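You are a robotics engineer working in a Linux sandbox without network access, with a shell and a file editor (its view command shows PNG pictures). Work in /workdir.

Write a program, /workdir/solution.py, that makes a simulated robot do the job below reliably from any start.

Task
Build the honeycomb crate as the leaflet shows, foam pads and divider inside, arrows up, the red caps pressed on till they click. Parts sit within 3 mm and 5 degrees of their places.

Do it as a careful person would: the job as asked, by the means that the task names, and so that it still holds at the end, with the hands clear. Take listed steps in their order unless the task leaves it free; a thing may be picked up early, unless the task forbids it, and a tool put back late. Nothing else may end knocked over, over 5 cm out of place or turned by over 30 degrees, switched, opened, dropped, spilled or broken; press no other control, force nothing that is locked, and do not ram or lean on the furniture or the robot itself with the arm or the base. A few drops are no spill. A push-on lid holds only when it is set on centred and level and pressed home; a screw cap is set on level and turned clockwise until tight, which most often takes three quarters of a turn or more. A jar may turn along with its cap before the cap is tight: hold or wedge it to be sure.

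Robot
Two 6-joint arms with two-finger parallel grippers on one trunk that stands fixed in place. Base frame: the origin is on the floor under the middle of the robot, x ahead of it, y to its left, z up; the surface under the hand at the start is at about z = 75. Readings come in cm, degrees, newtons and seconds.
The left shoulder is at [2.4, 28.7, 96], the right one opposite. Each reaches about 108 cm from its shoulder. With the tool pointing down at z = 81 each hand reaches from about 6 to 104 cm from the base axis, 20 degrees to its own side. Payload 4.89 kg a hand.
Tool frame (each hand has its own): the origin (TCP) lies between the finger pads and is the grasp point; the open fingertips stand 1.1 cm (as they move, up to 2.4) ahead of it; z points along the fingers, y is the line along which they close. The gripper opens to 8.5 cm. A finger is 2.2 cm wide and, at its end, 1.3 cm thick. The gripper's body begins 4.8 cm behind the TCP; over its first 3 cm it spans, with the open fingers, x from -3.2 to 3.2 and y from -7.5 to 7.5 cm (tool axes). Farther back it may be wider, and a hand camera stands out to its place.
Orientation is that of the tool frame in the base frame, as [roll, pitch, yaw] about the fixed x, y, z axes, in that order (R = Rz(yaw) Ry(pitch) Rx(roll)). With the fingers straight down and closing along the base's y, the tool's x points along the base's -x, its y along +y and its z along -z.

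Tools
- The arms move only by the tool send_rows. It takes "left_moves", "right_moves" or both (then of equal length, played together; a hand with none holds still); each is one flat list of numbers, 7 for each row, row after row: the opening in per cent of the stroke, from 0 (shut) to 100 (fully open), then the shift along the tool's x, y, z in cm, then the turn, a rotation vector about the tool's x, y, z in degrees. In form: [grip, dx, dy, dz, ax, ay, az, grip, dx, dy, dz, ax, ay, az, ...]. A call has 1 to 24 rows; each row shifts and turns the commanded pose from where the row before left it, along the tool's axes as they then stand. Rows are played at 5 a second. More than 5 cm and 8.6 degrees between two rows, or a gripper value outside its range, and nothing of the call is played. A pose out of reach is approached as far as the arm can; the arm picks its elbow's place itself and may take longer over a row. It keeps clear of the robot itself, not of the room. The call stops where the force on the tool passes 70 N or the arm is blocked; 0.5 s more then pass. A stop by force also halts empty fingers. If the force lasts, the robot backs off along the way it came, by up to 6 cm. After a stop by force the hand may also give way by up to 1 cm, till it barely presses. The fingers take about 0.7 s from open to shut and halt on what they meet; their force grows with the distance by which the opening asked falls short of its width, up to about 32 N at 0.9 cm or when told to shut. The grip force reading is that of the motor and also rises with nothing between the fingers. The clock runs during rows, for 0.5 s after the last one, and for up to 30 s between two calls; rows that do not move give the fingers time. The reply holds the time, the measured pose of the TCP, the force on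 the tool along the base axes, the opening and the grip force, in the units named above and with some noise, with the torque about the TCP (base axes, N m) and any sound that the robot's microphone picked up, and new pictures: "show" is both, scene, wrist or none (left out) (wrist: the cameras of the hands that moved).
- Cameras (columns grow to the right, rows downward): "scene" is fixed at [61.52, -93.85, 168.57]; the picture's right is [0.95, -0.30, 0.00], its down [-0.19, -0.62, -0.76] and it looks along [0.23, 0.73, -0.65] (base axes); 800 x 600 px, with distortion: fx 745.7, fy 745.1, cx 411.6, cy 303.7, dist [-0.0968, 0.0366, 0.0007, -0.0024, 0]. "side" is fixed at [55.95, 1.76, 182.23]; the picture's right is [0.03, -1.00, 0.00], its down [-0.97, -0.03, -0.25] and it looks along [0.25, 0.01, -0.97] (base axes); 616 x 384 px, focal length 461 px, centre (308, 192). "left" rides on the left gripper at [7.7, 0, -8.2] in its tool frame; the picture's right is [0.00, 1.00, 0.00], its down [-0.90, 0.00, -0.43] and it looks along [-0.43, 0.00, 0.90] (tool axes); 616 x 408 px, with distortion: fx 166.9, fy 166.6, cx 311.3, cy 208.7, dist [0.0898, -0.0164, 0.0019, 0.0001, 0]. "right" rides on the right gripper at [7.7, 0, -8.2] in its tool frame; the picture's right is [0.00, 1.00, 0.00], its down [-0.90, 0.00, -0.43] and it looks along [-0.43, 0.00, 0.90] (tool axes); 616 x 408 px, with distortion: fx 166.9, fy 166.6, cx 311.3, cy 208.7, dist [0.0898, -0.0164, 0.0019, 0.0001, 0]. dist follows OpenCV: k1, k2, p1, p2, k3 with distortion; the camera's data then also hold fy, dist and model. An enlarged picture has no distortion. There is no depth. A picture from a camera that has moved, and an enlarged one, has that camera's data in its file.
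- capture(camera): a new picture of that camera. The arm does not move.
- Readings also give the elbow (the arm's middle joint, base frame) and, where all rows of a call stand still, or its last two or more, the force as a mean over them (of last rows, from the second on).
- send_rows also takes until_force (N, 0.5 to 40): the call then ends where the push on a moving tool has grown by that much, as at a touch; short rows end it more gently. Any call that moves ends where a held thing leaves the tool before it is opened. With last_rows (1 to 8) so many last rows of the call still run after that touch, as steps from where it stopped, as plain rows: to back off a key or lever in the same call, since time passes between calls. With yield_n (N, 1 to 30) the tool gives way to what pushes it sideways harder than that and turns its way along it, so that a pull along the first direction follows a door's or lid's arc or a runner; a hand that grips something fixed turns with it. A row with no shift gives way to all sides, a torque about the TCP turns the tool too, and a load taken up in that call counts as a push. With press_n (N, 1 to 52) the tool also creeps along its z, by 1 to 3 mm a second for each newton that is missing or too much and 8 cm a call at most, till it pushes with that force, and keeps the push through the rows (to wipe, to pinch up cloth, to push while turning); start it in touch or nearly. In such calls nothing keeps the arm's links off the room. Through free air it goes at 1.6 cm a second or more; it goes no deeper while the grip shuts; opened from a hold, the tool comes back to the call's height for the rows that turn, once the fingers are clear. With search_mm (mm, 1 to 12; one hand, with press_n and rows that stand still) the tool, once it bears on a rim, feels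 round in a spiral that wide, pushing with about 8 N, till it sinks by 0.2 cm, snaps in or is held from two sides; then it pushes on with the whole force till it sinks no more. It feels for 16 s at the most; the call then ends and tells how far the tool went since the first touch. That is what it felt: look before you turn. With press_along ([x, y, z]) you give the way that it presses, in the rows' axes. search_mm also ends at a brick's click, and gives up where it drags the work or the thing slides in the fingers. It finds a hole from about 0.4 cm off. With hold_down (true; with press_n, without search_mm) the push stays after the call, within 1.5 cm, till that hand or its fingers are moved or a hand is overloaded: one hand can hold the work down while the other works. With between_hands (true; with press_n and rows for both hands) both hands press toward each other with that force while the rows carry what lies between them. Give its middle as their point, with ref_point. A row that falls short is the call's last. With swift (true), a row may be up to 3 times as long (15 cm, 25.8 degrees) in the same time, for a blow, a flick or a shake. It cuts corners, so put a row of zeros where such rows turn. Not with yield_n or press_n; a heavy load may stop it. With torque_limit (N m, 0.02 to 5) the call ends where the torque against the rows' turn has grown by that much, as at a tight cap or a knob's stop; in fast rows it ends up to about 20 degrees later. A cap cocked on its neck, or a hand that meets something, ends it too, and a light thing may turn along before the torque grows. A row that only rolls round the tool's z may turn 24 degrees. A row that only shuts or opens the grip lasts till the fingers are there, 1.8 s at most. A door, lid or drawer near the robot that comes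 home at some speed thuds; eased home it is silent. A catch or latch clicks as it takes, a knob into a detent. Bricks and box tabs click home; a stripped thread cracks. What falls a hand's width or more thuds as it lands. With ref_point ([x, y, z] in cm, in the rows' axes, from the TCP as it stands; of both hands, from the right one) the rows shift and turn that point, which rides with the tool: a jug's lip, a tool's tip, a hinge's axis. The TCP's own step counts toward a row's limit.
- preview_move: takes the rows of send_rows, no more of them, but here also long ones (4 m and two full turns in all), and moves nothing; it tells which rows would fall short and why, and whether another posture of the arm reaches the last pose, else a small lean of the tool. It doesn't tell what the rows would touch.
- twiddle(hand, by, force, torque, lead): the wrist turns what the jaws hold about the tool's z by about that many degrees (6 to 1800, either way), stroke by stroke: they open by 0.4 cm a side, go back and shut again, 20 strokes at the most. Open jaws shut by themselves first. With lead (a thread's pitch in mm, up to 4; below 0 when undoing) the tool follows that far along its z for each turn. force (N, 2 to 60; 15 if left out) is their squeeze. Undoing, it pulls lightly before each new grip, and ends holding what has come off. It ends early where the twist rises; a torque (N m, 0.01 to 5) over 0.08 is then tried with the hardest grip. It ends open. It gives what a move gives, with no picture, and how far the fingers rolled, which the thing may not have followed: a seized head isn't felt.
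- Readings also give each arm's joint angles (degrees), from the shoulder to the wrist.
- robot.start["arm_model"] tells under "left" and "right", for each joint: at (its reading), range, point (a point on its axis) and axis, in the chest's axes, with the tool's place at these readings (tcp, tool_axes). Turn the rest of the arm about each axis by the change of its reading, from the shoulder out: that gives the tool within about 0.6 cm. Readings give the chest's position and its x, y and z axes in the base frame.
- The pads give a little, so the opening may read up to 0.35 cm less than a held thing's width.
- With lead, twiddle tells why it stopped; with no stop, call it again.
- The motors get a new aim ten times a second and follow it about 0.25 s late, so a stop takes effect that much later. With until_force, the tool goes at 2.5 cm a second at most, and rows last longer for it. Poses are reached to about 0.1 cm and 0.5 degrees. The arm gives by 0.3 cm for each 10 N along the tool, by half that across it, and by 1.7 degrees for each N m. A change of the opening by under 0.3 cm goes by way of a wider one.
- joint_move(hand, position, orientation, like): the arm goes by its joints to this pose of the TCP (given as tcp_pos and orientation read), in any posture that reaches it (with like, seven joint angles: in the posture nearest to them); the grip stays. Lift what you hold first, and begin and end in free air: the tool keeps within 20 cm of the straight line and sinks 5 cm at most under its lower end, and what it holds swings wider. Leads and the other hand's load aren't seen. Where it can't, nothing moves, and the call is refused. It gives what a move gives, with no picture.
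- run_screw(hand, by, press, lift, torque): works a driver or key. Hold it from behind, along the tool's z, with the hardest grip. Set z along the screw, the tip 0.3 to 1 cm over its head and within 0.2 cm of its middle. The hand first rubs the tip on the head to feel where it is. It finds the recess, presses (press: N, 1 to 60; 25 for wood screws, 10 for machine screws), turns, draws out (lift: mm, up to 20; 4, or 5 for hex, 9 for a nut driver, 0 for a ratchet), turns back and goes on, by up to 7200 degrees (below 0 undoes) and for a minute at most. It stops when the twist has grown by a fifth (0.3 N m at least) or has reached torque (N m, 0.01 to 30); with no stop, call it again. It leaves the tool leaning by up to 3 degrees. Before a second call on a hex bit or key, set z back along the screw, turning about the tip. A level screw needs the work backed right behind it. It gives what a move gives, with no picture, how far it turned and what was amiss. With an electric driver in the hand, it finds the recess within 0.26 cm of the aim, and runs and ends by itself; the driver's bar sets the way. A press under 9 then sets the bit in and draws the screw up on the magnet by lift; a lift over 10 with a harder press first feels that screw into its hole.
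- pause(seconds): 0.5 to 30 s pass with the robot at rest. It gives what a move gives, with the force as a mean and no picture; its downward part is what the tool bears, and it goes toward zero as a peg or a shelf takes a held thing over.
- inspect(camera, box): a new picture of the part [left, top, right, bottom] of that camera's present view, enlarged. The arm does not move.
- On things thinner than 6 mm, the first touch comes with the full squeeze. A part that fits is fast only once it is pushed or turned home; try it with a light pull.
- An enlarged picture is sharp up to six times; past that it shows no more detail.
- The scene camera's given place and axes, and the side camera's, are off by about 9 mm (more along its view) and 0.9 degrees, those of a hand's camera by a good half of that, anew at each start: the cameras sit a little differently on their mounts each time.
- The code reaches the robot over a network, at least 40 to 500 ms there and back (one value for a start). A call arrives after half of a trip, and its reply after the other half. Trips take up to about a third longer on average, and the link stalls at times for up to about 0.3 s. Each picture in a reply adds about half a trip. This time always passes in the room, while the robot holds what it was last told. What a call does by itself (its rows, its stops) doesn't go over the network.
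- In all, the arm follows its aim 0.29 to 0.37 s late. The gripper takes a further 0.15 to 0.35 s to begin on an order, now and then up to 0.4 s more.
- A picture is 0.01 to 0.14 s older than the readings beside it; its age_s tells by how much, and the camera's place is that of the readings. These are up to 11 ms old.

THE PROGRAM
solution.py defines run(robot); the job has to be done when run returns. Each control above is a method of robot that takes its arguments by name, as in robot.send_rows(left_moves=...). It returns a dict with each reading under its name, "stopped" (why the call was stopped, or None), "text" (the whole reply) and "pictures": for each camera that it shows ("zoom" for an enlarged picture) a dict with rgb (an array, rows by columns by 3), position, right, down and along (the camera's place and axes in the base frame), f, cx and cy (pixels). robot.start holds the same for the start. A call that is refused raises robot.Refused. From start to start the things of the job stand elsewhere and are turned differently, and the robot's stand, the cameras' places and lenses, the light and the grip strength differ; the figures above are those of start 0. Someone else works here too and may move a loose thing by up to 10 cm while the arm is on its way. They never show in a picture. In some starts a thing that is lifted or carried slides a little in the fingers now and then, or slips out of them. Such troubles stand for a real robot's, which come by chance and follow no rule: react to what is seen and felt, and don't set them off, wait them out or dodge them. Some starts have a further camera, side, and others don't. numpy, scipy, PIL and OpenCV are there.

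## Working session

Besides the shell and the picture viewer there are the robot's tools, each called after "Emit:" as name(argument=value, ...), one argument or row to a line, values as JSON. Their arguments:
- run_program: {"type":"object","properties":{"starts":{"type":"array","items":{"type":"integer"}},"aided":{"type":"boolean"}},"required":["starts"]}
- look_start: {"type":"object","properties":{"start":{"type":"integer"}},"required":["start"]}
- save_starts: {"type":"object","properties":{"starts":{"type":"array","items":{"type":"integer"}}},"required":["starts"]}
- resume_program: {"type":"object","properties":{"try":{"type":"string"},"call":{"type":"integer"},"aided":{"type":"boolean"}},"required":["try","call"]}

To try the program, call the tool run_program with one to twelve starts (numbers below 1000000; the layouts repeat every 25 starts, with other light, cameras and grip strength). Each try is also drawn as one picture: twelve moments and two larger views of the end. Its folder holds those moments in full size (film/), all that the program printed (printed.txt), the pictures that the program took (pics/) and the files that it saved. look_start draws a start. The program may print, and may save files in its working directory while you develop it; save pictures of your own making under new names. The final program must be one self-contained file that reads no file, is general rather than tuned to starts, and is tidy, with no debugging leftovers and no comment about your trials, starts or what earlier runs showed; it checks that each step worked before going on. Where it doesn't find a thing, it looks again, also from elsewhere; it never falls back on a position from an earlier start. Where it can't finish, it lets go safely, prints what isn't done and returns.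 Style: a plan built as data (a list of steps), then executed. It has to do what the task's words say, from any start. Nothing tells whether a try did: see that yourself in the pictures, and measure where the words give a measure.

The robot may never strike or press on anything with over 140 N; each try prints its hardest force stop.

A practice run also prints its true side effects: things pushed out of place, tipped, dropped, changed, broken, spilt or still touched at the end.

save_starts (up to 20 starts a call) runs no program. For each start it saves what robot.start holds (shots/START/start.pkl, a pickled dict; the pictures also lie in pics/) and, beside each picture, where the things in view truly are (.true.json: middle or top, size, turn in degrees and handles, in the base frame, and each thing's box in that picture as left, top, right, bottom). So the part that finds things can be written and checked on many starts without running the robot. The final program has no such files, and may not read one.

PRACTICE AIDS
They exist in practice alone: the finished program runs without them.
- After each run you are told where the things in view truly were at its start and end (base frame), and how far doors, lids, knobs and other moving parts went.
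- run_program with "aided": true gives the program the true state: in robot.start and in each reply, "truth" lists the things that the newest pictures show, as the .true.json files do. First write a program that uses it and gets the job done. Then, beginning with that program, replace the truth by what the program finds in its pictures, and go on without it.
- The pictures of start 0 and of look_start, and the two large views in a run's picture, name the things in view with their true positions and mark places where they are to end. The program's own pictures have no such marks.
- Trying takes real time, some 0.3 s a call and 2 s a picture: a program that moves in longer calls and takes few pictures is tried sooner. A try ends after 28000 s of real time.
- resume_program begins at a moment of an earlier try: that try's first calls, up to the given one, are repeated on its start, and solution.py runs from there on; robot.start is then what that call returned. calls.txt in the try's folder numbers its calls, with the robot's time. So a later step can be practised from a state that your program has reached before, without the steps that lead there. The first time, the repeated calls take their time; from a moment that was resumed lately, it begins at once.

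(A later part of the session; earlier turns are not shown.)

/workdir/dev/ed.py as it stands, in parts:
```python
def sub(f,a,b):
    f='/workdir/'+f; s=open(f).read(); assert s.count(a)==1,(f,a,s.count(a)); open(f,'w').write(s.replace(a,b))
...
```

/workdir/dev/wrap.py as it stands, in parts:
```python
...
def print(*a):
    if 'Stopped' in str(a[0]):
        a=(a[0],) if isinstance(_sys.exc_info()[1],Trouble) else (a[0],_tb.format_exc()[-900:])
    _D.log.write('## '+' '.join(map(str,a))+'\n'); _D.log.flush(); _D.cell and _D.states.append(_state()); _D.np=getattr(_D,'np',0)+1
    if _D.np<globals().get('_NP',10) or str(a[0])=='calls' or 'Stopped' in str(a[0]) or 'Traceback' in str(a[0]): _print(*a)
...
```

```bash
cd /workdir && cp dev/final_056.py solution.py; for d in runs/062_*; do echo $d; awk '/^== nip/,0' $d/log.txt | cut -c1-175 | head -19; done
```

```text
runs/062_start313
== nip
144 t=347.7 right rows=13  p=[55.56, -15.48, 112.46] o=[-179.7, 35.0, -134.7] w=8.52 F=[-0.2 -0.5  0.4]  
145 t=353.5 left rows=24  p=[102.87, 2.62, 81.31] o=[-179.8, 39.8, 164.2] w=4.64 F=[ 0.4  0.1 -0.2]  
146 t=354.6 left rows=2  p=[102.91, 2.67, 81.3] o=[-179.8, 40.0, 164.2] w=4.64 F=[0.6 0.4 1. ]  
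   fit77 fit cap v[39] [104.78   1.89  74.92   0.     0.   -22.  ] e=0.91 c=0.69 err [ 0.08 -0.01 -0.08] tilt 0.0/0
   fit78 fit cap v[39] [104.78   1.89  74.92   0.     0.   -22.  ] e=0.93 c=0.69 err [ 0.08 -0.01 -0.08] tilt 0.0/0
148 t=356.0 left rows=1 6 p=[103.05, 2.34, 81.21] o=[-179.8, 40.0, 164.1] w=4.64 F=[0.4 0.1 0.2]  
149 t=358.2 left rows=7 6 p=[103.0, 2.36, 77.92] o=[-179.8, 40.0, 164.2] w=4.64 F=[ 0.  -0.4 -0.3]  
150 t=359.2 left rows=1 6 p=[103.0, 2.4, 77.85] o=[-179.8, 40.0, 164.2] w=4.64 F=[0.  0.1 0.2]  
151 t=360.2 left rows=1 6 p=[103.04, 2.44, 77.67] o=[-179.8, 40.0, 164.2] w=4.64 F=[0.2 0.4 0.3]  
152 t=362.2 left rows=1  p=[103.03, 2.43, 77.69] o=[-179.8, 40.0, 164.2] w=2.8 F=[-0.2  0.4  0.3]  
153 t=364.2 left rows=6 20 p=[103.0, 2.42, 80.68] o=[-179.8, 40.0, 164.2] w=2.8 F=[-0.2  0.1 -0.1]  
154 t=368.6 left rows=17  p=[87.74, 32.87, 84.66] o=[179.8, 39.9, -144.1] w=2.8 F=[-0.9  0.   0.1]  
155 t=371.2 left rows=9 10 p=[87.72, 33.0, 80.04] o=[179.8, 39.9, -144.1] w=2.8 F=[-0.4 -0.5 -0.1]  
   fit79 fit cap v[40, 41] [89.14 34.15 77.31  0.14  0.12 30.03] e=0.76 c=0.72 err [ 0.05  0.15 -0.09] tilt 0.2/0
   fit80 fit cap v[40, 41] [89.29 34.22 77.28  0.59 -1.15 29.63] e=0.79 c=0.76 err [ 0.18  0.2  -0.12] tilt 1.3/0
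   hold cap True 0.09 0.0 
158 t=373.8 left rows=4 6 p=[87.72, 32.87, 78.15] o=[179.8, 39.9, -144.1] w=2.8 F=[ 0.2 -0.4  0.5]  
159 t=374.8 left rows=1 6 p=[87.81, 32.82, 78.0] o=[179.8, 39.9, -144.1] w=2.8 F=[-0.1  0.2 -0.7]  
runs/062_start334
== nip
## fetch False loose [104.3   -4.7   75.91]
## fetch False loose [104.3   -4.7   75.91]
## fetch False loose [104.3   -4.7   75.91]
## calls 145 pictures 36 cpu 36 clock 364.0 wall 219 threads 2
runs/062_start335
== nip
140 t=313.9 right rows=13  p=[55.6, -15.59, 112.43] o=[-179.7, 34.6, -134.7] w=8.48 F=[ 0.  -1.4 -0.4]  
141 t=319.6 left rows=24  p=[101.71, -0.83, 81.36] o=[179.5, 40.2, 159.6] w=4.62 F=[ 0.3 -0.3 -0.6]  
142 t=320.7 left rows=2  p=[101.72, -0.81, 81.38] o=[179.5, 40.3, 159.6] w=4.62 F=[ 0.1 -1.1  1.3]  
   fit71 fit cap v[36] [104.15  -1.86  74.99   0.     0.    22.  ] e=0.91 c=0.79 err [ 0.05  0.04 -0.01] tilt 0.0/0
   fit72 fit cap v[36] [104.15  -1.86  74.99   0.     0.    22.  ] e=0.91 c=0.79 err [ 0.05  0.04 -0.01] tilt 0.0/0
144 t=321.9 left rows=1 6 p=[101.51, -0.92, 81.31] o=[179.5, 40.3, 159.6] w=4.62 F=[ 0.4 -0.2 -0.6]  
145 t=324.0 left rows=7 6 p=[101.52, -0.84, 78.18] o=[179.5, 40.3, 159.6] w=4.62 F=[-0.2  0.2 -0.4]  
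146 t=324.9 left rows=1 6 p=[101.52, -0.85, 77.76] o=[179.5, 40.3, 159.6] w=4.62 F=[ 0.1 -0.2  0. ]  
147 t=326.7 left rows=1  p=[101.5, -0.89, 78.1] o=[179.5, 40.6, 159.6] w=0.0 F=[-1.7  0.7  5.5]  
148 t=328.6 left rows=1  p=[101.48, -0.89, 78.1] o=[179.5, 40.6, 159.6] w=4.58 F=[-0.1  0.4  0.4]  
149 t=330.7 left rows=7 6 p=[101.59, -0.88, 81.13] o=[179.3, 41.1, 159.4] w=4.58 F=[-0.1  0.1 -0.3]  
## trouble the fingers did not get hold of the cap
150 t=336.3 left rows=24  p=[57.77, 22.16, 111.53] o=[179.4, 35.4, 136.1] w=8.5 F=[ 0.7  0.2 -0.6]  
151 t=337.6 left rows=3  p=[55.46, 23.47, 112.45] o=[179.7, 35.1, 134.7] w=8.5 F=[-0.9  0.1  0. ]  
152 t=342.3 right rows=20  p=[97.93, -4.39, 93.3] o=[-179.4, 35.8, -159.5] w=8.48 F=[ 0.1 -0.7 -0.8]  
154 t=345.3 right rows=10  p=[97.21, -14.02, 95.75] o=[-179.5, 45.7, -119.7] w=8.48 F=[ 0.  -0.8 -0.5]  
156 t=349.4 right rows=16  p=[90.89, 2.99, 95.44] o=[-179.1, 46.0, 160.8] w=8.48 F=[-0.5  0.   0.3]  
158 t=352.9 right rows=13  p=[98.91, -6.19, 93.6] o=[-179.7, 35.8, -139.8] w=8.48 F=[-1.2 -0.4  0.5]  
runs/062_start345
== nip
137 t=380.7 right rows=13  p=[55.68, -15.69, 112.45] o=[-179.7, 35.0, -135.2] w=8.53 F=[-0.7 -0.3 -0.9]  
138 t=386.8 left rows=24  p=[102.64, 1.28, 81.64] o=[-179.6, 40.1, 157.3] w=4.59 F=[0.3 0.6 0.4]  
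139 t=388.4 left rows=2  p=[102.69, 1.3, 81.64] o=[-179.6, 40.2, 157.3] w=4.59 F=[-0.7 -0.4  0.1]  
   fit70 fit cap v[36] [104.44   0.35  75.03   0.     0.   -23.  ] e=0.91 c=0.75 err [ 0.04 -0.05  0.03] tilt 0.0/0
   fit71 fit cap v[36] [104.44   0.35  75.03   0.     0.   -23.  ] e=0.91 c=0.75 err [ 0.04 -0.05  0.03] tilt 0.0/0
141 t=390.6 left rows=1 6 p=[102.39, 1.19, 81.29] o=[-179.6, 40.2, 157.3] w=4.59 F=[-0.3  0.5 -0.6]  
142 t=391.9 left rows=1 6 p=[102.4, 1.2, 81.29] o=[-179.6, 40.2, 157.3] w=4.59 F=[-0.7  0.3 -0.3]  
143 t=394.4 left rows=7 6 p=[102.46, 1.23, 78.15] o=[-179.6, 40.2, 157.3] w=4.59 F=[ 0.  -0.1  0.4]  
144 t=395.7 left rows=1 6 p=[102.44, 1.23, 77.87] o=[-179.6, 40.2, 157.3] w=4.59 F=[-0.1  0.  -0.1]  
145 t=397.6 left rows=1  p=[102.44, 1.23, 77.87] o=[-179.7, 40.2, 157.3] w=2.67 F=[-0.1  0.1  0.6]  
146 t=399.9 left rows=6 20 p=[102.52, 1.15, 80.87] o=[-179.6, 40.2, 157.3] w=2.67 F=[ 0.4  0.5 -0.5]  
147 t=402.1 left rows=18  p=[102.46, 1.49, 85.33] o=[-179.2, 40.4, 158.0] w=0.0 F=[ 0.2 -0.2 -0.7] stopped in row 5 (left hand): the held thing left the tool; the commanded po
##   #147 left [102.46, 1.49, 85.33] [ 0.2 -0.2 -0.7] stopped in row 5 (left hand): the held thing left the tool; the comman []
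## trouble the cap slipped out of the fingers
148 t=405.4 left rows=10  p=[94.47, 4.37, 97.97] o=[-179.9, 36.1, 160.2] w=8.48 F=[ 0.2 -0.2  0. ]  
150 t=409.3 left rows=10  p=[97.27, 12.68, 95.88] o=[179.9, 46.2, 120.2] w=8.48 F=[-0.8 -0.7 -0.1]  
152 t=414.5 left rows=16  p=[91.34, -4.26, 95.38] o=[-179.7, 45.9, -160.0] w=8.48 F=[ 0.4 -0.2  0.5]  
154 t=419.1 left rows=13  p=[96.22, 7.6, 97.95] o=[179.9, 36.4, 139.9] w=8.48 F=[-0.9 -0.1  1.2]  
```

```bash
cd /workdir; grep -n "NIPPING" -A22 src/e_grips.py | head -80; grep -n "def fetch" -B2 -A25 src/i_builder.py; cmp solution.py dev/final_056.py && echo same
```

```text
106:NIPPING = nipping_grips()
107-
108-
109-def grips_for(thing):
110-    lying = thing.shape in BOARDS and abs(thing.pose[2, 1]) > 0.6
111-    return GRIPS[thing.shape] + ([PRYING[thing.shape]] if lying else [])
112-
113-
114-def raised(tools, heights):
115-    """The tool poses moved in the most upward way in which the fingers slide off a part."""
116-    closing, ahead = tools[..., :3, 1], tools[..., :3, 2]
117-    way = unit(UP - closing * closing[..., 2:] - ahead * np.abs(closing[..., 2:]))
118-    tools = tools.copy()
119-    tools[..., :3, 3] += way * np.asarray(heights)[..., None]
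120-    return tools
121-
122-
123-def hovering(tool, thing):
124-    """The tool's pose raised till the fingertips are clear of the part."""
125-    tools = raised(np.tile(tool, (30, 1, 1)), np.arange(30) / 2)
126-    tips = Boxes.spanning((-1.1, 1.1, -1, 1, -2, 2.4)).at(tools)
127-    return tools[np.argmax(np.r_[tips.gaps(thing.boxes)[:-1] > 1.9, True])]
128-
207-        return self.drag(thing, spots, way + 0.3 * unit(way), costs)
208-
209:    def fetch(self, thing):
210-        """Nips a standing cap that no full grip reaches, and sets it nearer; tells if it has."""
211-        standing = thing.shape is CAP and thing.pose[2, 2] > 0.99
212-        grasp = standing and best_grasp(self, [thing], self.rests(thing)[:1], self.chance,
213-                                        lambda _: [NIPPING])
214-        if grasp:
215-            self.transfer(grasp)
216-        return bool(grasp)
217-
218-    def dislodge(self, thing):
219-        """Makes room for the fingers: stands up what leans, or gets the part into the open."""
220-        if self.fetch(thing):
221-            return
222-        for other in sorted(self.things, key=lambda other: difference(other.pose, thing.pose)[0]):
223-            near = np.linalg.norm(other.middle - thing.middle) < 14
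224-            if near and other.state == 'loose' and other.pushes < 2 and self.straighten(other):
225-                return
226-        means = (self.shove, 8 * (thing.shape is CAP)), (self.draw_along, 4)
227-        attempts = [(cost + extra + RANDOM.uniform(0, 0.1 + 5 * self.chance), slide, way)
228-                    for cost, way in self.ways_out(thing) for slide, extra in means]
229-        for _, slide, way in sorted(attempts, key=lambda attempt: attempt[0])[:16]:
230-            start = thing.middle
231-            if slide(thing, way):
232-                self.slides.append((start, unit(way)))
233-                thing.state = 'lost'
234-                return
same
```

```bash
cd /workdir; sed -n 80,107p src/e_grips.py; diff <(cat dev/final_056.py) <(dev/build.sh final >/dev/null; cat solution.py); cp dev/final_056.py solution.py
```

```text
def cap_grips():
    """From above, or, for one that has fallen over, from any side."""
    above = [(shift(z=1.0), depth, 2 * (0.7 - depth))
             for depth in (0.7, 0.55, 0.4, 0.25, 0.1, -0.05)]
    aslant = [(shift(z=z), depth, 2.5 - depth + abs(z - 0.9))
              for z in (0.6, 0.9, 1.25) for depth in (0.8, 0.4, 0.1)]
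    tilts = [sign * tilt for sign in (1, -1) for tilt in range(30, 180, 8)]
    return [grips(CAP, 2.8, 4.6, above, range(0, 360, 15), range(-10, 51, 5)),
            grips(CAP, 2.8, 4.6, aslant, range(0, 360, 30), tilts)]


def nipping_grips():
    """For a cap at the edge of reach: only the far corners of the fingertips close on it."""
    ways = [(turn(z=side) @ shift(beyond, 0, height) @ turn(y=180 - tilt)
             @ shift(1.1, 0, -fingertip(2.8)), 3 * (0.5 - beyond) + 2 * abs(height - 1.6))
            for side, tilt, beyond, height in itertools.product(
                range(0, 360, 6), range(28, 50, 3), (0.5, 0.2, -0.1, -0.4), (1.5, 1.7, 1.9))]
    tools, costs = map(np.array, zip(*ways))
    return Grips(2.8, 4.6, 4.6, tools, costs, tools)


GRIPS = {PAD: pad_grips(), POST: post_grips(), LID: lid_grips(), CAP: cap_grips(),
         **{shape: board_grips(shape) for shape in BOARDS}}
PRYING = {shape: prying_grips(shape) for shape in BOARDS}
NIPPING = nipping_grips()

1126a1127,1136
> def nipping_grips():
>     """For a cap at the edge of reach: only the far corners of the fingertips close on it."""
>     ways = [(turn(z=side) @ shift(beyond, 0, height) @ turn(y=180 - tilt)
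>              @ shift(1.1, 0, -fingertip(2.8)), 3 * (0.5 - beyond) + 2 * abs(height - 1.6))
>             for side, tilt, beyond, height in itertools.product(
>                 range(0, 360, 6), range(28, 50, 3), (0.5, 0.2, -0.1, -0.4), (1.5, 1.7, 1.9))]
>     tools, costs = map(np.array, zip(*ways))
>     return Grips(2.8, 4.6, 4.6, tools, costs, tools)
> 
> 
1129a1140
> NIPPING = nipping_grips()
1809c1820
< def best_grasp(cell, things, targets, chance):
---
> def best_grasp(cell, things, targets, chance, families=grips_for):
1817c1828
<             offers = [(grips, thing) for thing in things for grips in grips_for(thing)]
---
>             offers = [(grips, thing) for thing in things for grips in families(thing)]
2143,2144c2154,2155
<     def point_at(self, thing, tools, way, costs=0.0):
<         """Takes the shut fingers of the better placed hand to one of the poses, to go on by a way.
---
>     def point_at(self, thing, tools, way, costs=0.0, sink=0.0):
>         """Takes the shut fingers of the better placed hand to one of the poses.
2146c2157
<         Returns that hand, or nothing if neither has room.
---
>         From there they are to sink, and go on by a way. Returns that hand, if either has room.
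2154c2165
<                 stops = Stops(self, hand, thing, shift(*share * way) @ tools, [0])
---
>                 stops = Stops(self, hand, thing, shift(*share * way - sink * UP) @ tools, [0])
2214c2225
<         hand = self.point_at(thing, tools, way, np.repeat(costs, len(POKING)))
---
>         hand = self.point_at(thing, tools, way, np.repeat(costs, len(POKING)), sink=0.6)
2430a2442,2450
>     def fetch(self, thing):
>         """Nips a standing cap that no full grip reaches, and sets it nearer; tells if it has."""
>         standing = thing.shape is CAP and thing.pose[2, 2] > 0.99
>         grasp = standing and best_grasp(self, [thing], self.rests(thing)[:1], self.chance,
>                                         lambda _: [NIPPING])
>         if grasp:
>             self.transfer(grasp)
>         return bool(grasp)
> 
2432c2452,2454
<         """Makes room for the fingers: stands up what leans, or slides the part into the open."""
---
>         """Makes room for the fingers: stands up what leans, or gets the part into the open."""
>         if self.fetch(thing):
>             return
```

```bash
cd /workdir; python3 - <<'E'
exec(open('dev/ed.py').read())
sub('src/e_grips.py', "(0.5, 0.2, -0.1, -0.4)", "(0.5, 0.2, -0.1)")
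E
dev/build.sh final; cp solution.py dev/final_063.py; python3 -c "
import ast;ast.parse(open('solution.py').read());import solution;print('ok')"; awk 'length>100' solution.py | wc -l; wc -l solution.py
```

```text
2643 solution.py
ok
0
2643 solution.py
```

Emit:
run_program(
  starts=[345,348,349,350,351,352,353,354,355,356,357,358],
)

```text
start 345: the program ran to its end; ended at 1283 s after 552 calls; force stops 0; side effects: none; picture: runs/063_start345/film.png
truly, at the start (base frame, cm): corner post middle [90.5, -16.0, 82.1], turned -90.0 degrees; corner post middle [90.5, -20.0, 82.1], turned 0.0 degrees; corner post middle [89.5, -25.0, 82.1], turned 90.0 degrees; corner post middle [89.5, -31.0, 82.1], turned 180.0 degrees; short wall middle [66.4, -24.5, 80.8], turned -90.0 degrees; short wall middle [69.7, -24.5, 80.8], turned -90.0 degrees; white divider middle [73.0, -24.5, 80.0], turned -90.0 degrees; long wall middle [76.3, -24.5, 80.8], turned -90.0 degrees; long wall middle [79.6, -24.5, 80.8], turned -90.0 degrees; foam pad middle [90.7, 32.6, 76.0], turned -90.0 degrees; foam pad middle [97.8, 33.4, 76.0], turned -93.0 degrees; crate lid middle [74.8, 34.5, 77.2], turned -85.0 degrees; corner cap middle [90.8, 13.3, 75.9], turned 9.0 degrees; corner cap middle [91.3, 6.2, 75.9], turned -26.0 degrees; corner cap middle [95.3, 0.5, 75.9], turned 11.0 degrees; corner cap middle [92.6, -7.9, 75.9], turned 38.0 degrees
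truly, at the end (base frame, cm): corner post middle [81.8, -5.9, 86.6], turned 90.0 degrees; corner post middle [68.5, -5.9, 86.6], turned 0.0 degrees; corner post middle [81.7, 13.9, 86.6], turned -180.0 degrees; corner post middle [68.5, 14.0, 86.6], turned -90.0 degrees; short wall middle [75.1, -6.5, 85.3], turned -180.0 degrees; short wall middle [75.1, 14.5, 85.3], turned 0.0 degrees; white divider middle [75.1, 4.0, 84.5], turned -90.0 degrees; long wall middle [67.9, 4.0, 85.3], turned -90.0 degrees; long wall middle [82.3, 4.0, 85.3], turned -90.0 degrees; foam pad middle [78.8, 4.0, 81.3], turned -89.0 degrees; foam pad middle [71.4, 4.0, 81.3], turned -89.0 degrees; crate lid middle [75.2, 4.0, 92.5], turned -90.0 degrees; corner cap middle [82.3, 14.5, 92.7], turned 3.0 degrees; corner cap middle [67.9, 14.5, 92.7], turned -37.0 degrees; corner cap middle [67.9, -6.5, 92.7], turned 65.0 degrees; corner cap middle [82.4, -6.4, 92.7], turned 42.0 degrees
The crate is built.

start 348: the program ran to its end; ended at 1194 s after 576 calls; force stops 0; side effects: none; picture: runs/063_start348/film.png
truly, at the start (base frame, cm): corner post middle [90.5, -16.0, 82.1], turned -90.0 degrees; corner post middle [90.5, -20.0, 82.1], turned 0.0 degrees; corner post middle [89.5, -25.0, 82.1], turned 90.0 degrees; corner post middle [89.5, -31.0, 82.1], turned 180.0 degrees; short wall middle [66.4, -24.5, 80.8], turned -90.0 degrees; short wall middle [69.7, -24.5, 80.8], turned -90.0 degrees; white divider middle [73.0, -24.5, 80.0], turned -90.0 degrees; long wall middle [76.3, -24.5, 80.8], turned -90.0 degrees; long wall middle [79.6, -24.5, 80.8], turned -90.0 degrees; foam pad middle [86.8, 30.4, 76.0], turned -87.0 degrees; foam pad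 middle [95.9, 32.0, 76.0], turned -79.0 degrees; crate lid middle [73.2, 34.3, 77.2], turned -90.0 degrees; corner cap middle [89.8, 16.2, 75.9], turned -13.0 degrees; corner cap middle [91.3, 9.3, 75.9], turned 8.0 degrees; corner cap middle [91.6, 3.3, 75.9], turned -19.0 degrees; corner cap middle [97.0, -4.0, 75.9], turned -33.0 degrees
truly, at the end (base frame, cm): corner post middle [81.7, -5.9, 86.6], turned 90.0 degrees; corner post middle [68.4, -5.9, 86.6], turned 0.0 degrees; corner post middle [81.7, 14.0, 86.6], turned 179.0 degrees; corner post middle [68.5, 14.1, 86.6], turned -90.0 degrees; short wall middle [75.1, -6.4, 85.3], turned 180.0 degrees; short wall middle [75.1, 14.6, 85.3], turned 0.0 degrees; white divider middle [75.1, 4.2, 84.5], turned -90.0 degrees; long wall middle [67.9, 4.1, 85.3], turned -90.0 degrees; long wall middle [82.3, 4.1, 85.3], turned -90.0 degrees; foam pad middle [78.8, 4.1, 81.3], turned -89.0 degrees; foam pad middle [71.5, 4.1, 81.3], turned -90.0 degrees; crate lid middle [75.1, 4.0, 92.5], turned -90.0 degrees; corner cap middle [67.9, 14.6, 92.7], turned -20.0 degrees; corner cap middle [67.9, -6.4, 92.7], turned 59.0 degrees; corner cap middle [82.3, 14.6, 92.7], turned -31.0 degrees; corner cap middle [82.3, -6.5, 92.7], turned 8.0 degrees
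the pad slipped out of the fingers; trying again
The crate is built.

start 349: the program ran to its end; ended at 1161 s after 571 calls; force stops 0; side effects: none; picture: runs/063_start349/film.png
truly, at the start (base frame, cm): corner post middle [90.5, -16.0, 82.1], turned -90.0 degrees; corner post middle [90.5, -20.0, 82.1], turned 0.0 degrees; corner post middle [89.5, -25.0, 82.1], turned 90.0 degrees; corner post middle [89.5, -31.0, 82.1], turned 180.0 degrees; short wall middle [66.4, -24.5, 80.8], turned -90.0 degrees; short wall middle [69.7, -24.5, 80.8], turned -90.0 degrees; white divider middle [73.0, -24.5, 80.0], turned -90.0 degrees; long wall middle [76.3, -24.5, 80.8], turned -90.0 degrees; long wall middle [79.6, -24.5, 80.8], turned -90.0 degrees; foam pad middle [89.0, 31.0, 76.0], turned -90.0 degrees; foam pad middle [97.0, 36.3, 76.0], turned -80.0 degrees; crate lid middle [75.5, 36.1, 77.2], turned -92.0 degrees; corner cap middle [91.0, 17.6, 75.9], turned -4.0 degrees; corner cap middle [96.4, 0.5, 75.9], turned 0.0 degrees; corner cap middle [91.4, 12.1, 75.9], turned -23.0 degrees; corner cap middle [91.2, -0.1, 75.9], turned 22.0 degrees
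truly, at the end (base frame, cm): corner post middle [81.8, 14.0, 86.6], turned -180.0 degrees; corner post middle [68.6, -6.0, 86.6], turned 0.0 degrees; corner post middle [81.9, -5.9, 86.6], turned 90.0 degrees; corner post middle [68.5, 14.0, 86.6], turned -90.0 degrees; short wall middle [75.2, -6.5, 85.3], turned -180.0 degrees; short wall middle [75.1, 14.6, 85.3], turned 0.0 degrees; white divider middle [75.2, 4.1, 84.5], turned -90.0 degrees; long wall middle [68.0, 4.0, 85.3], turned -90.0 degrees; long wall middle [82.4, 4.0, 85.3], turned -90.0 degrees; foam pad middle [79.0, 4.0, 81.3], turned -90.0 degrees; foam pad middle [71.6, 4.0, 81.3], turned -90.0 degrees; crate lid middle [75.2, 4.0, 92.5], turned -90.0 degrees; corner cap middle [68.0, 14.5, 92.7], turned -25.0 degrees; corner cap middle [68.0, -6.5, 92.7], turned -9.0 degrees; corner cap middle [82.4, 14.6, 92.7], turned -31.0 degrees; corner cap middle [82.4, -6.4, 92.7], turned 15.0 degrees
the cap is not where it was; trying again
The crate is built.

start 350: the program ran to its end; ended at 460 s after 188 calls; force stops 0; side effects: none; picture: runs/063_start350/film.png
truly, at the start (base frame, cm): corner post middle [90.5, -16.0, 82.1], turned -90.0 degrees; corner post middle [90.5, -20.0, 82.1], turned 0.0 degrees; corner post middle [89.5, -25.0, 82.1], turned 90.0 degrees; corner post middle [89.5, -31.0, 82.1], turned 180.0 degrees; short wall middle [66.4, -24.5, 80.8], turned -90.0 degrees; short wall middle [69.7, -24.5, 80.8], turned -90.0 degrees; white divider middle [73.0, -24.5, 80.0], turned -90.0 degrees; long wall middle [76.3, -24.5, 80.8], turned -90.0 degrees; long wall middle [79.6, -24.5, 80.8], turned -90.0 degrees; foam pad middle [89.0,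 31.0, 76.0], turned -90.0 degrees; foam pad middle [97.9, 31.8, 76.0], turned -91.0 degrees; crate lid middle [75.2, 37.7, 77.2], turned -89.0 degrees; corner cap middle [91.2, 17.8, 75.9], turned -25.0 degrees; corner cap middle [91.8, 8.1, 75.9], turned -12.0 degrees; corner cap middle [91.0, 1.1, 75.9], turned 27.0 degrees; corner cap middle [93.0, -4.8, 75.9], turned 6.0 degrees
truly, at the end (base frame, cm): corner post middle [90.5, -16.0, 82.1], turned -90.0 degrees; corner post middle [90.5, -20.0, 82.1], turned 0.0 degrees; corner post middle [89.5, -25.0, 82.1], turned 90.0 degrees; corner post middle [89.5, -31.0, 82.1], turned 180.0 degrees; short wall middle [66.4, -24.5, 80.8], turned -90.0 degrees; short wall middle [69.7, -24.5, 80.8], turned -90.0 degrees; white divider middle [73.0, -24.5, 80.0], turned -90.0 degrees; long wall middle [76.3, -24.5, 80.8], turned -90.0 degrees; long wall middle [79.6, -24.5, 80.8], turned -90.0 degrees; foam pad middle [89.0, 31.0, 76.0], turned -90.0 degrees; foam pad middle [97.9, 31.8, 76.0], turned -91.0 degrees; crate lid middle [75.2, 37.7, 77.2], turned -89.0 degrees; corner cap middle [91.2, 17.8, 75.9], turned -25.0 degrees; corner cap middle [91.8, 8.1, 75.9], turned -12.0 degrees; corner cap middle [91.0, 1.1, 75.9], turned 27.0 degrees; corner cap middle [93.0, -4.8, 75.9], turned 6.0 degrees
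Stopped: not found on the bench: post. Not done: find the parts; lay a foam pad; lay a foam pad; bring the caps within reach; set a corner post; set a corner post; set a corner post; set a corner post; stand the divider; look over the crate; slide in a long wall; slide in a long wall; look over the crate; slide in a short wall; slide in a short wall; look over the crate; put on the lid; press on a cap; press on a cap; press on a cap; press on a cap; look over the crate

start 351: the program ran to its end; ended at 1243 s after 622 calls; force stops 0; side effects: none; picture: runs/063_start351/film.png
truly, at the start (base frame, cm): corner post middle [90.5, -16.0, 82.1], turned -90.0 degrees; corner post middle [90.5, -20.0, 82.1], turned 0.0 degrees; corner post middle [89.5, -25.0, 82.1], turned 90.0 degrees; corner post middle [89.5, -31.0, 82.1], turned 180.0 degrees; short wall middle [66.4, -24.5, 80.8], turned -90.0 degrees; short wall middle [69.7, -24.5, 80.8], turned -90.0 degrees; white divider middle [73.0, -24.5, 80.0], turned -90.0 degrees; long wall middle [76.3, -24.5, 80.8], turned -90.0 degrees; long wall middle [79.6, -24.5, 80.8], turned -90.0 degrees; foam pad middle [86.3, 30.6, 76.0], turned -86.0 degrees; foam pad middle [95.5, 36.4, 76.0], turned -96.0 degrees; crate lid middle [71.5, 33.5, 77.2], turned -92.0 degrees; corner cap middle [89.2, 17.2, 75.9], turned 23.0 degrees; corner cap middle [92.6, 7.7, 75.9], turned -3.0 degrees; corner cap middle [95.2, 0.3, 75.9], turned 7.0 degrees; corner cap middle [91.9, -7.3, 75.9], turned -17.0 degrees
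truly, at the end (base frame, cm): corner post middle [81.8, 14.1, 86.6], turned 180.0 degrees; corner post middle [68.5, -5.8, 86.6], turned 0.0 degrees; corner post middle [81.8, -5.8, 86.6], turned 88.0 degrees; corner post middle [68.5, 14.1, 86.6], turned -90.0 degrees; short wall middle [75.1, -6.3, 85.3], turned 0.0 degrees; short wall middle [75.1, 14.6, 85.3], turned -180.0 degrees; white divider middle [75.1, 4.2, 84.5], turned -90.0 degrees; long wall middle [67.9, 4.1, 85.3], turned -90.0 degrees; long wall middle [82.3, 4.1, 85.3], turned -90.0 degrees; foam pad middle [78.9, 4.0, 81.3], turned -90.0 degrees; foam pad middle [71.5, 4.0, 81.3], turned -90.0 degrees; crate lid middle [75.1, 4.2, 92.5], turned -90.0 degrees; corner cap middle [82.3, 14.6, 92.7], turned 15.0 degrees; corner cap middle [67.9, 14.6, 92.7], turned -16.0 degrees; corner cap middle [67.9, -6.4, 92.7], turned 65.0 degrees; corner cap middle [82.3, -6.4, 92.7], turned 19.0 degrees
the cap is not where it was; trying again
The crate is built.

start 352: the program ran to its end; ended at 1063 s after 561 calls; force stops 0; side effects: none; picture: runs/063_start352/film.png
truly, at the start (base frame, cm): corner post middle [90.5, -16.0, 82.1], turned -90.0 degrees; corner post middle [90.5, -20.0, 82.1], turned 0.0 degrees; corner post middle [89.5, -25.0, 82.1], turned 90.0 degrees; corner post middle [89.5, -31.0, 82.1], turned 180.0 degrees; short wall middle [66.4, -24.5, 80.8], turned -90.0 degrees; short wall middle [69.7, -24.5, 80.8], turned -90.0 degrees; white divider middle [73.0, -24.5, 80.0], turned -90.0 degrees; long wall middle [76.3, -24.5, 80.8], turned -90.0 degrees; long wall middle [79.6, -24.5, 80.8], turned -90.0 degrees; foam pad middle [88.8, 35.3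, 76.0], turned -92.0 degrees; foam pad middle [97.1, 30.4, 76.0], turned -87.0 degrees; crate lid middle [74.6, 37.6, 77.2], turned -87.0 degrees; corner cap middle [96.3, 13.4, 75.9], turned -24.0 degrees; corner cap middle [96.1, 2.3, 75.9], turned -12.0 degrees; corner cap middle [89.5, 3.1, 75.9], turned -7.0 degrees; corner cap middle [91.1, -8.4, 75.9], turned 17.0 degrees
truly, at the end (base frame, cm): corner post middle [81.8, 14.1, 86.6], turned 180.0 degrees; corner post middle [68.4, -5.9, 86.6], turned 0.0 degrees; corner post middle [81.8, -5.9, 86.6], turned 88.0 degrees; corner post middle [68.4, 14.0, 86.6], turned -90.0 degrees; short wall middle [75.1, -6.4, 85.3], turned -180.0 degrees; short wall middle [75.1, 14.6, 85.3], turned -180.0 degrees; white divider middle [75.1, 4.0, 84.5], turned -90.0 degrees; long wall middle [67.9, 4.1, 85.3], turned -90.0 degrees; long wall middle [82.3, 4.1, 85.3], turned -90.0 degrees; foam pad middle [78.8, 4.0, 81.3], turned -91.0 degrees; foam pad middle [71.5, 4.0, 81.3], turned -90.0 degrees; crate lid middle [75.1, 4.0, 92.5], turned -90.0 degrees; corner cap middle [67.9, 14.5, 92.7], turned -33.0 degrees; corner cap middle [67.9, -6.4, 92.7], turned 42.0 degrees; corner cap middle [82.3, 14.6, 92.7], turned -18.0 degrees; corner cap middle [82.3, -6.4, 92.7], turned 19.0 degrees
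The crate is built.

start 353: the program ran to its end; ended at 1164 s after 600 calls; force stops 0; side effects: none; picture: runs/063_start353/film.png
truly, at the start (base frame, cm): corner post middle [90.5, -16.0, 82.1], turned -90.0 degrees; corner post middle [90.5, -20.0, 82.1], turned 0.0 degrees; corner post middle [89.5, -25.0, 82.1], turned 90.0 degrees; corner post middle [89.5, -31.0, 82.1], turned 180.0 degrees; short wall middle [66.4, -24.5, 80.8], turned -90.0 degrees; short wall middle [69.7, -24.5, 80.8], turned -90.0 degrees; white divider middle [73.0, -24.5, 80.0], turned -90.0 degrees; long wall middle [76.3, -24.5, 80.8], turned -90.0 degrees; long wall middle [79.6, -24.5, 80.8], turned -90.0 degrees; foam pad middle [87.2, 35.3, 76.0], turned -78.0 degrees; foam pad middle [97.1, 36.6, 76.0], turned -93.0 degrees; crate lid middle [72.3, 37.4, 77.2], turned -90.0 degrees; corner cap middle [90.4, 15.6, 75.9], turned -29.0 degrees; corner cap middle [95.2, 7.3, 75.9], turned 7.0 degrees; corner cap middle [90.1, 8.5, 75.9], turned -20.0 degrees; corner cap middle [92.3, -1.1, 75.9], turned 2.0 degrees
truly, at the end (base frame, cm): corner post middle [81.8, 14.0, 86.6], turned 179.0 degrees; corner post middle [68.5, -5.9, 86.6], turned 0.0 degrees; corner post middle [81.9, -5.9, 86.6], turned 89.0 degrees; corner post middle [68.5, 14.0, 86.6], turned -90.0 degrees; short wall middle [75.2, -6.4, 85.3], turned 0.0 degrees; short wall middle [75.1, 14.6, 85.3], turned 0.0 degrees; white divider middle [75.2, 4.1, 84.5], turned -90.0 degrees; long wall middle [68.0, 4.0, 85.3], turned -90.0 degrees; long wall middle [82.4, 4.1, 85.3], turned -90.0 degrees; foam pad middle [78.9, 4.0, 81.3], turned -89.0 degrees; foam pad middle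 [71.6, 4.0, 81.3], turned -89.0 degrees; crate lid middle [75.1, 3.9, 92.5], turned -90.0 degrees; corner cap middle [67.9, 14.5, 92.7], turned -36.0 degrees; corner cap middle [82.4, 14.6, 92.7], turned -7.0 degrees; corner cap middle [82.4, -6.4, 92.7], turned -57.0 degrees; corner cap middle [68.0, -6.5, 92.7], turned 41.0 degrees
the lid is not where it was; trying again
The crate is built.

start 354: the program ran to its end; ended at 1296 s after 606 calls; force stops 0; side effects: none; picture: runs/063_start354/film.png
truly, at the start (base frame, cm): corner post middle [90.5, -16.0, 82.1], turned -90.0 degrees; corner post middle [90.5, -20.0, 82.1], turned 0.0 degrees; corner post middle [89.5, -25.0, 82.1], turned 90.0 degrees; corner post middle [89.5, -31.0, 82.1], turned 180.0 degrees; short wall middle [66.4, -24.5, 80.8], turned -90.0 degrees; short wall middle [69.7, -24.5, 80.8], turned -90.0 degrees; white divider middle [73.0, -24.5, 80.0], turned -90.0 degrees; long wall middle [76.3, -24.5, 80.8], turned -90.0 degrees; long wall middle [79.6, -24.5, 80.8], turned -90.0 degrees; foam pad middle [89.7, 31.7, 76.0], turned -89.0 degrees; foam pad middle [97.5, 35.0, 76.0], turned -85.0 degrees; crate lid middle [75.1, 38.0, 77.2], turned -93.0 degrees; corner cap middle [96.1, 3.9, 75.9], turned 6.0 degrees; corner cap middle [91.1, 14.7, 75.9], turned -3.0 degrees; corner cap middle [90.2, 8.5, 75.9], turned -9.0 degrees; corner cap middle [89.6, -8.5, 75.9], turned -4.0 degrees
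truly, at the end (base frame, cm): corner post middle [81.7, 14.1, 86.6], turned 180.0 degrees; corner post middle [68.5, -5.9, 86.6], turned 2.0 degrees; corner post middle [81.8, -5.9, 86.6], turned 89.0 degrees; corner post middle [68.4, 14.0, 86.6], turned -90.0 degrees; short wall middle [75.1, -6.4, 85.3], turned -180.0 degrees; short wall middle [75.0, 14.6, 85.3], turned -180.0 degrees; white divider middle [75.1, 4.0, 84.5], turned -90.0 degrees; long wall middle [67.9, 4.1, 85.3], turned -90.0 degrees; long wall middle [82.3, 4.1, 85.3], turned -90.0 degrees; foam pad middle [78.8, 4.0, 81.3], turned -90.0 degrees; foam pad middle [71.4, 4.1, 81.3], turned -90.0 degrees; crate lid middle [75.1, 4.1, 92.5], turned -90.0 degrees; corner cap middle [82.3, 14.6, 92.7], turned -7.0 degrees; corner cap middle [67.9, 14.6, 92.7], turned -10.0 degrees; corner cap middle [67.9, -6.4, 92.7], turned 15.0 degrees; corner cap middle [82.3, -6.4, 92.7], turned -26.0 degrees
The crate is built.

start 355: the program ran to its end; ended at 1274 s after 586 calls; force stops 0; side effects: none; picture: runs/063_start355/film.png
truly, at the start (base frame, cm): corner post middle [90.5, -16.0, 82.1], turned -90.0 degrees; corner post middle [90.5, -20.0, 82.1], turned 0.0 degrees; corner post middle [89.5, -25.0, 82.1], turned 90.0 degrees; corner post middle [89.5, -31.0, 82.1], turned 180.0 degrees; short wall middle [66.4, -24.5, 80.8], turned -90.0 degrees; short wall middle [69.7, -24.5, 80.8], turned -90.0 degrees; white divider middle [73.0, -24.5, 80.0], turned -90.0 degrees; long wall middle [76.3, -24.5, 80.8], turned -90.0 degrees; long wall middle [79.6, -24.5, 80.8], turned -90.0 degrees; foam pad middle [88.9, 31.3, 76.0], turned -94.0 degrees; foam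 pad middle [100.7, 31.1, 76.0], turned -71.0 degrees; crate lid middle [73.5, 36.2, 77.2], turned -83.0 degrees; corner cap middle [92.2, 18.6, 75.9], turned 16.0 degrees; corner cap middle [93.2, 10.5, 75.9], turned 16.0 degrees; corner cap middle [89.7, 1.3, 75.9], turned 1.0 degrees; corner cap middle [92.7, -4.1, 75.9], turned 29.0 degrees
truly, at the end (base frame, cm): corner post middle [81.9, -6.0, 86.6], turned 90.0 degrees; corner post middle [68.7, -6.0, 86.6], turned 0.0 degrees; corner post middle [82.0, 13.9, 86.6], turned 180.0 degrees; corner post middle [68.6, 13.9, 86.6], turned -90.0 degrees; short wall middle [75.3, -6.6, 85.3], turned 180.0 degrees; short wall middle [75.3, 14.5, 85.3], turned -180.0 degrees; white divider middle [75.3, 3.9, 84.5], turned -90.0 degrees; long wall middle [68.1, 3.9, 85.3], turned -90.0 degrees; long wall middle [82.5, 4.0, 85.3], turned -90.0 degrees; foam pad middle [79.0, 4.0, 81.3], turned -90.0 degrees; foam pad middle [71.5, 4.0, 81.3], turned -90.0 degrees; crate lid middle [75.3, 3.9, 92.5], turned -90.0 degrees; corner cap middle [68.1, -6.6, 92.7], turned 40.0 degrees; corner cap middle [68.1, 14.4, 92.7], turned 0.0 degrees; corner cap middle [82.5, -6.6, 92.7], turned -3.0 degrees; corner cap middle [82.5, 14.5, 92.7], turned 67.0 degrees
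the cap is not where it was; trying again
The crate is built.

start 356: the program ran to its end; ended at 1377 s after 660 calls; force stops 0; side effects: none; picture: runs/063_start356/film.png
truly, at the start (base frame, cm): corner post middle [90.5, -16.0, 82.1], turned -90.0 degrees; corner post middle [90.5, -20.0, 82.1], turned 0.0 degrees; corner post middle [89.5, -25.0, 82.1], turned 90.0 degrees; corner post middle [89.5, -31.0, 82.1], turned 180.0 degrees; short wall middle [66.4, -24.5, 80.8], turned -90.0 degrees; short wall middle [69.7, -24.5, 80.8], turned -90.0 degrees; white divider middle [73.0, -24.5, 80.0], turned -90.0 degrees; long wall middle [76.3, -24.5, 80.8], turned -90.0 degrees; long wall middle [79.6, -24.5, 80.8], turned -90.0 degrees; foam pad middle [90.6, 33.1, 76.0], turned -90.0 degrees; foam pad middle [97.0, 31.0, 76.0], turned -90.0 degrees; crate lid middle [74.3, 33.0, 77.2], turned -86.0 degrees; corner cap middle [90.1, 17.0, 75.9], turned -24.0 degrees; corner cap middle [94.0, 11.4, 75.9], turned 7.0 degrees; corner cap middle [92.6, 5.8, 75.9], turned 11.0 degrees; corner cap middle [93.5, -1.3, 75.9], turned -28.0 degrees
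truly, at the end (base frame, cm): corner post middle [81.7, 14.1, 86.6], turned 177.0 degrees; corner post middle [68.5, -5.8, 86.6], turned 0.0 degrees; corner post middle [81.7, -5.9, 86.6], turned 90.0 degrees; corner post middle [68.5, 14.1, 86.6], turned -90.0 degrees; short wall middle [75.1, -6.4, 85.3], turned 180.0 degrees; short wall middle [75.1, 14.7, 85.3], turned -180.0 degrees; white divider middle [75.1, 4.0, 84.5], turned -90.0 degrees; long wall middle [67.9, 4.1, 85.3], turned -90.0 degrees; long wall middle [82.2, 4.1, 85.3], turned -90.0 degrees; foam pad middle [78.8, 4.1, 81.3], turned 90.0 degrees; foam pad middle [71.5, 4.1, 81.3], turned -90.0 degrees; crate lid middle [75.1, 4.0, 92.5], turned -90.0 degrees; corner cap middle [67.9, 14.6, 92.7], turned -31.0 degrees; corner cap middle [82.3, 14.6, 92.7], turned -9.0 degrees; corner cap middle [67.9, -6.4, 92.7], turned 64.0 degrees; corner cap middle [82.3, -6.4, 92.7], turned -42.0 degrees
the cap slipped out of the fingers; trying again
the post slipped out of the fingers; trying again
the post is not where it was; trying again
The crate is built.

start 357: the program ran to its end; ended at 1041 s after 549 calls; force stops 0; side effects: none; picture: runs/063_start357/film.png
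truly, at the start (base frame, cm): corner post middle [90.5, -16.0, 82.1], turned -90.0 degrees; corner post middle [90.5, -20.0, 82.1], turned 0.0 degrees; corner post middle [89.5, -25.0, 82.1], turned 90.0 degrees; corner post middle [89.5, -31.0, 82.1], turned 180.0 degrees; short wall middle [66.4, -24.5, 80.8], turned -90.0 degrees; short wall middle [69.7, -24.5, 80.8], turned -90.0 degrees; white divider middle [73.0, -24.5, 80.0], turned -90.0 degrees; long wall middle [76.3, -24.5, 80.8], turned -90.0 degrees; long wall middle [79.6, -24.5, 80.8], turned -90.0 degrees; foam pad middle [90.1, 32.3, 76.0], turned -93.0 degrees; foam pad middle [97.0, 31.0, 76.0], turned -90.0 degrees; crate lid middle [72.6, 36.0, 77.2], turned -83.0 degrees; corner cap middle [89.5, 17.5, 75.9], turned -2.0 degrees; corner cap middle [94.8, 8.5, 75.9], turned -32.0 degrees; corner cap middle [95.7, 2.6, 75.9], turned 2.0 degrees; corner cap middle [94.4, -4.5, 75.9], turned 21.0 degrees
truly, at the end (base frame, cm): corner post middle [81.9, -5.9, 86.6], turned 88.0 degrees; corner post middle [68.6, -6.0, 86.6], turned 0.0 degrees; corner post middle [81.8, 14.0, 86.6], turned 180.0 degrees; corner post middle [68.4, 14.0, 86.6], turned -90.0 degrees; short wall middle [75.2, -6.5, 85.3], turned -179.0 degrees; short wall middle [75.1, 14.6, 85.3], turned -180.0 degrees; white divider middle [75.2, 4.1, 84.5], turned -90.0 degrees; long wall middle [68.0, 4.0, 85.3], turned -90.0 degrees; long wall middle [82.4, 4.1, 85.3], turned -89.0 degrees; foam pad middle [79.0, 4.0, 81.3], turned -90.0 degrees; foam pad middle [71.5, 4.0, 81.3], turned -90.0 degrees; crate lid middle [75.2, 4.0, 92.5], turned -89.0 degrees; corner cap middle [67.9, 14.5, 92.7], turned -10.0 degrees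; corner cap middle [82.3, 14.6, 92.7], turned -46.0 degrees; corner cap middle [82.4, -6.4, 92.7], turned -33.0 degrees; corner cap middle [68.0, -6.5, 92.7], turned 34.0 degrees
The crate is built.

start 358: the program ran to its end; ended at 1105 s after 551 calls; force stops 0; side effects: none; picture: runs/063_start358/film.png
truly, at the start (base frame, cm): corner post middle [90.5, -16.0, 82.1], turned -90.0 degrees; corner post middle [90.5, -20.0, 82.1], turned 0.0 degrees; corner post middle [89.5, -25.0, 82.1], turned 90.0 degrees; corner post middle [89.5, -31.0, 82.1], turned 180.0 degrees; short wall middle [66.4, -24.5, 80.8], turned -90.0 degrees; short wall middle [69.7, -24.5, 80.8], turned -90.0 degrees; white divider middle [73.0, -24.5, 80.0], turned -90.0 degrees; long wall middle [76.3, -24.5, 80.8], turned -90.0 degrees; long wall middle [79.6, -24.5, 80.8], turned -90.0 degrees; foam pad middle [88.8, 30.4, 76.0], turned -92.0 degrees; foam pad middle [99.1, 31.7, 76.0], turned -74.0 degrees; crate lid middle [72.7, 36.7, 77.2], turned -83.0 degrees; corner cap middle [89.7, 12.7, 75.9], turned 6.0 degrees; corner cap middle [94.6, 10.5, 75.9], turned -14.0 degrees; corner cap middle [92.4, 1.3, 75.9], turned -16.0 degrees; corner cap middle [89.6, -5.9, 75.9], turned 0.0 degrees
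truly, at the end (base frame, cm): corner post middle [81.8, 14.0, 86.6], turned 180.0 degrees; corner post middle [68.5, -5.8, 86.6], turned 0.0 degrees; corner post middle [81.7, -5.8, 86.6], turned 90.0 degrees; corner post middle [68.5, 14.0, 86.6], turned -90.0 degrees; short wall middle [75.1, -6.4, 85.3], turned 0.0 degrees; short wall middle [75.1, 14.6, 85.3], turned 0.0 degrees; white divider middle [75.1, 4.1, 84.5], turned -90.0 degrees; long wall middle [67.9, 4.1, 85.3], turned -90.0 degrees; long wall middle [82.3, 4.1, 85.3], turned -90.0 degrees; foam pad middle [78.8, 4.0, 81.3], turned -90.0 degrees; foam pad middle [71.5, 4.2, 81.3], turned -89.0 degrees; crate lid middle [75.1, 4.0, 92.5], turned -90.0 degrees; corner cap middle [67.9, 14.6, 92.7], turned 0.0 degrees; corner cap middle [82.4, 14.6, 92.7], turned -29.0 degrees; corner cap middle [82.3, -6.4, 92.7], turned -51.0 degrees; corner cap middle [67.9, -6.4, 92.7], turned 13.0 degrees
The crate is built.
```

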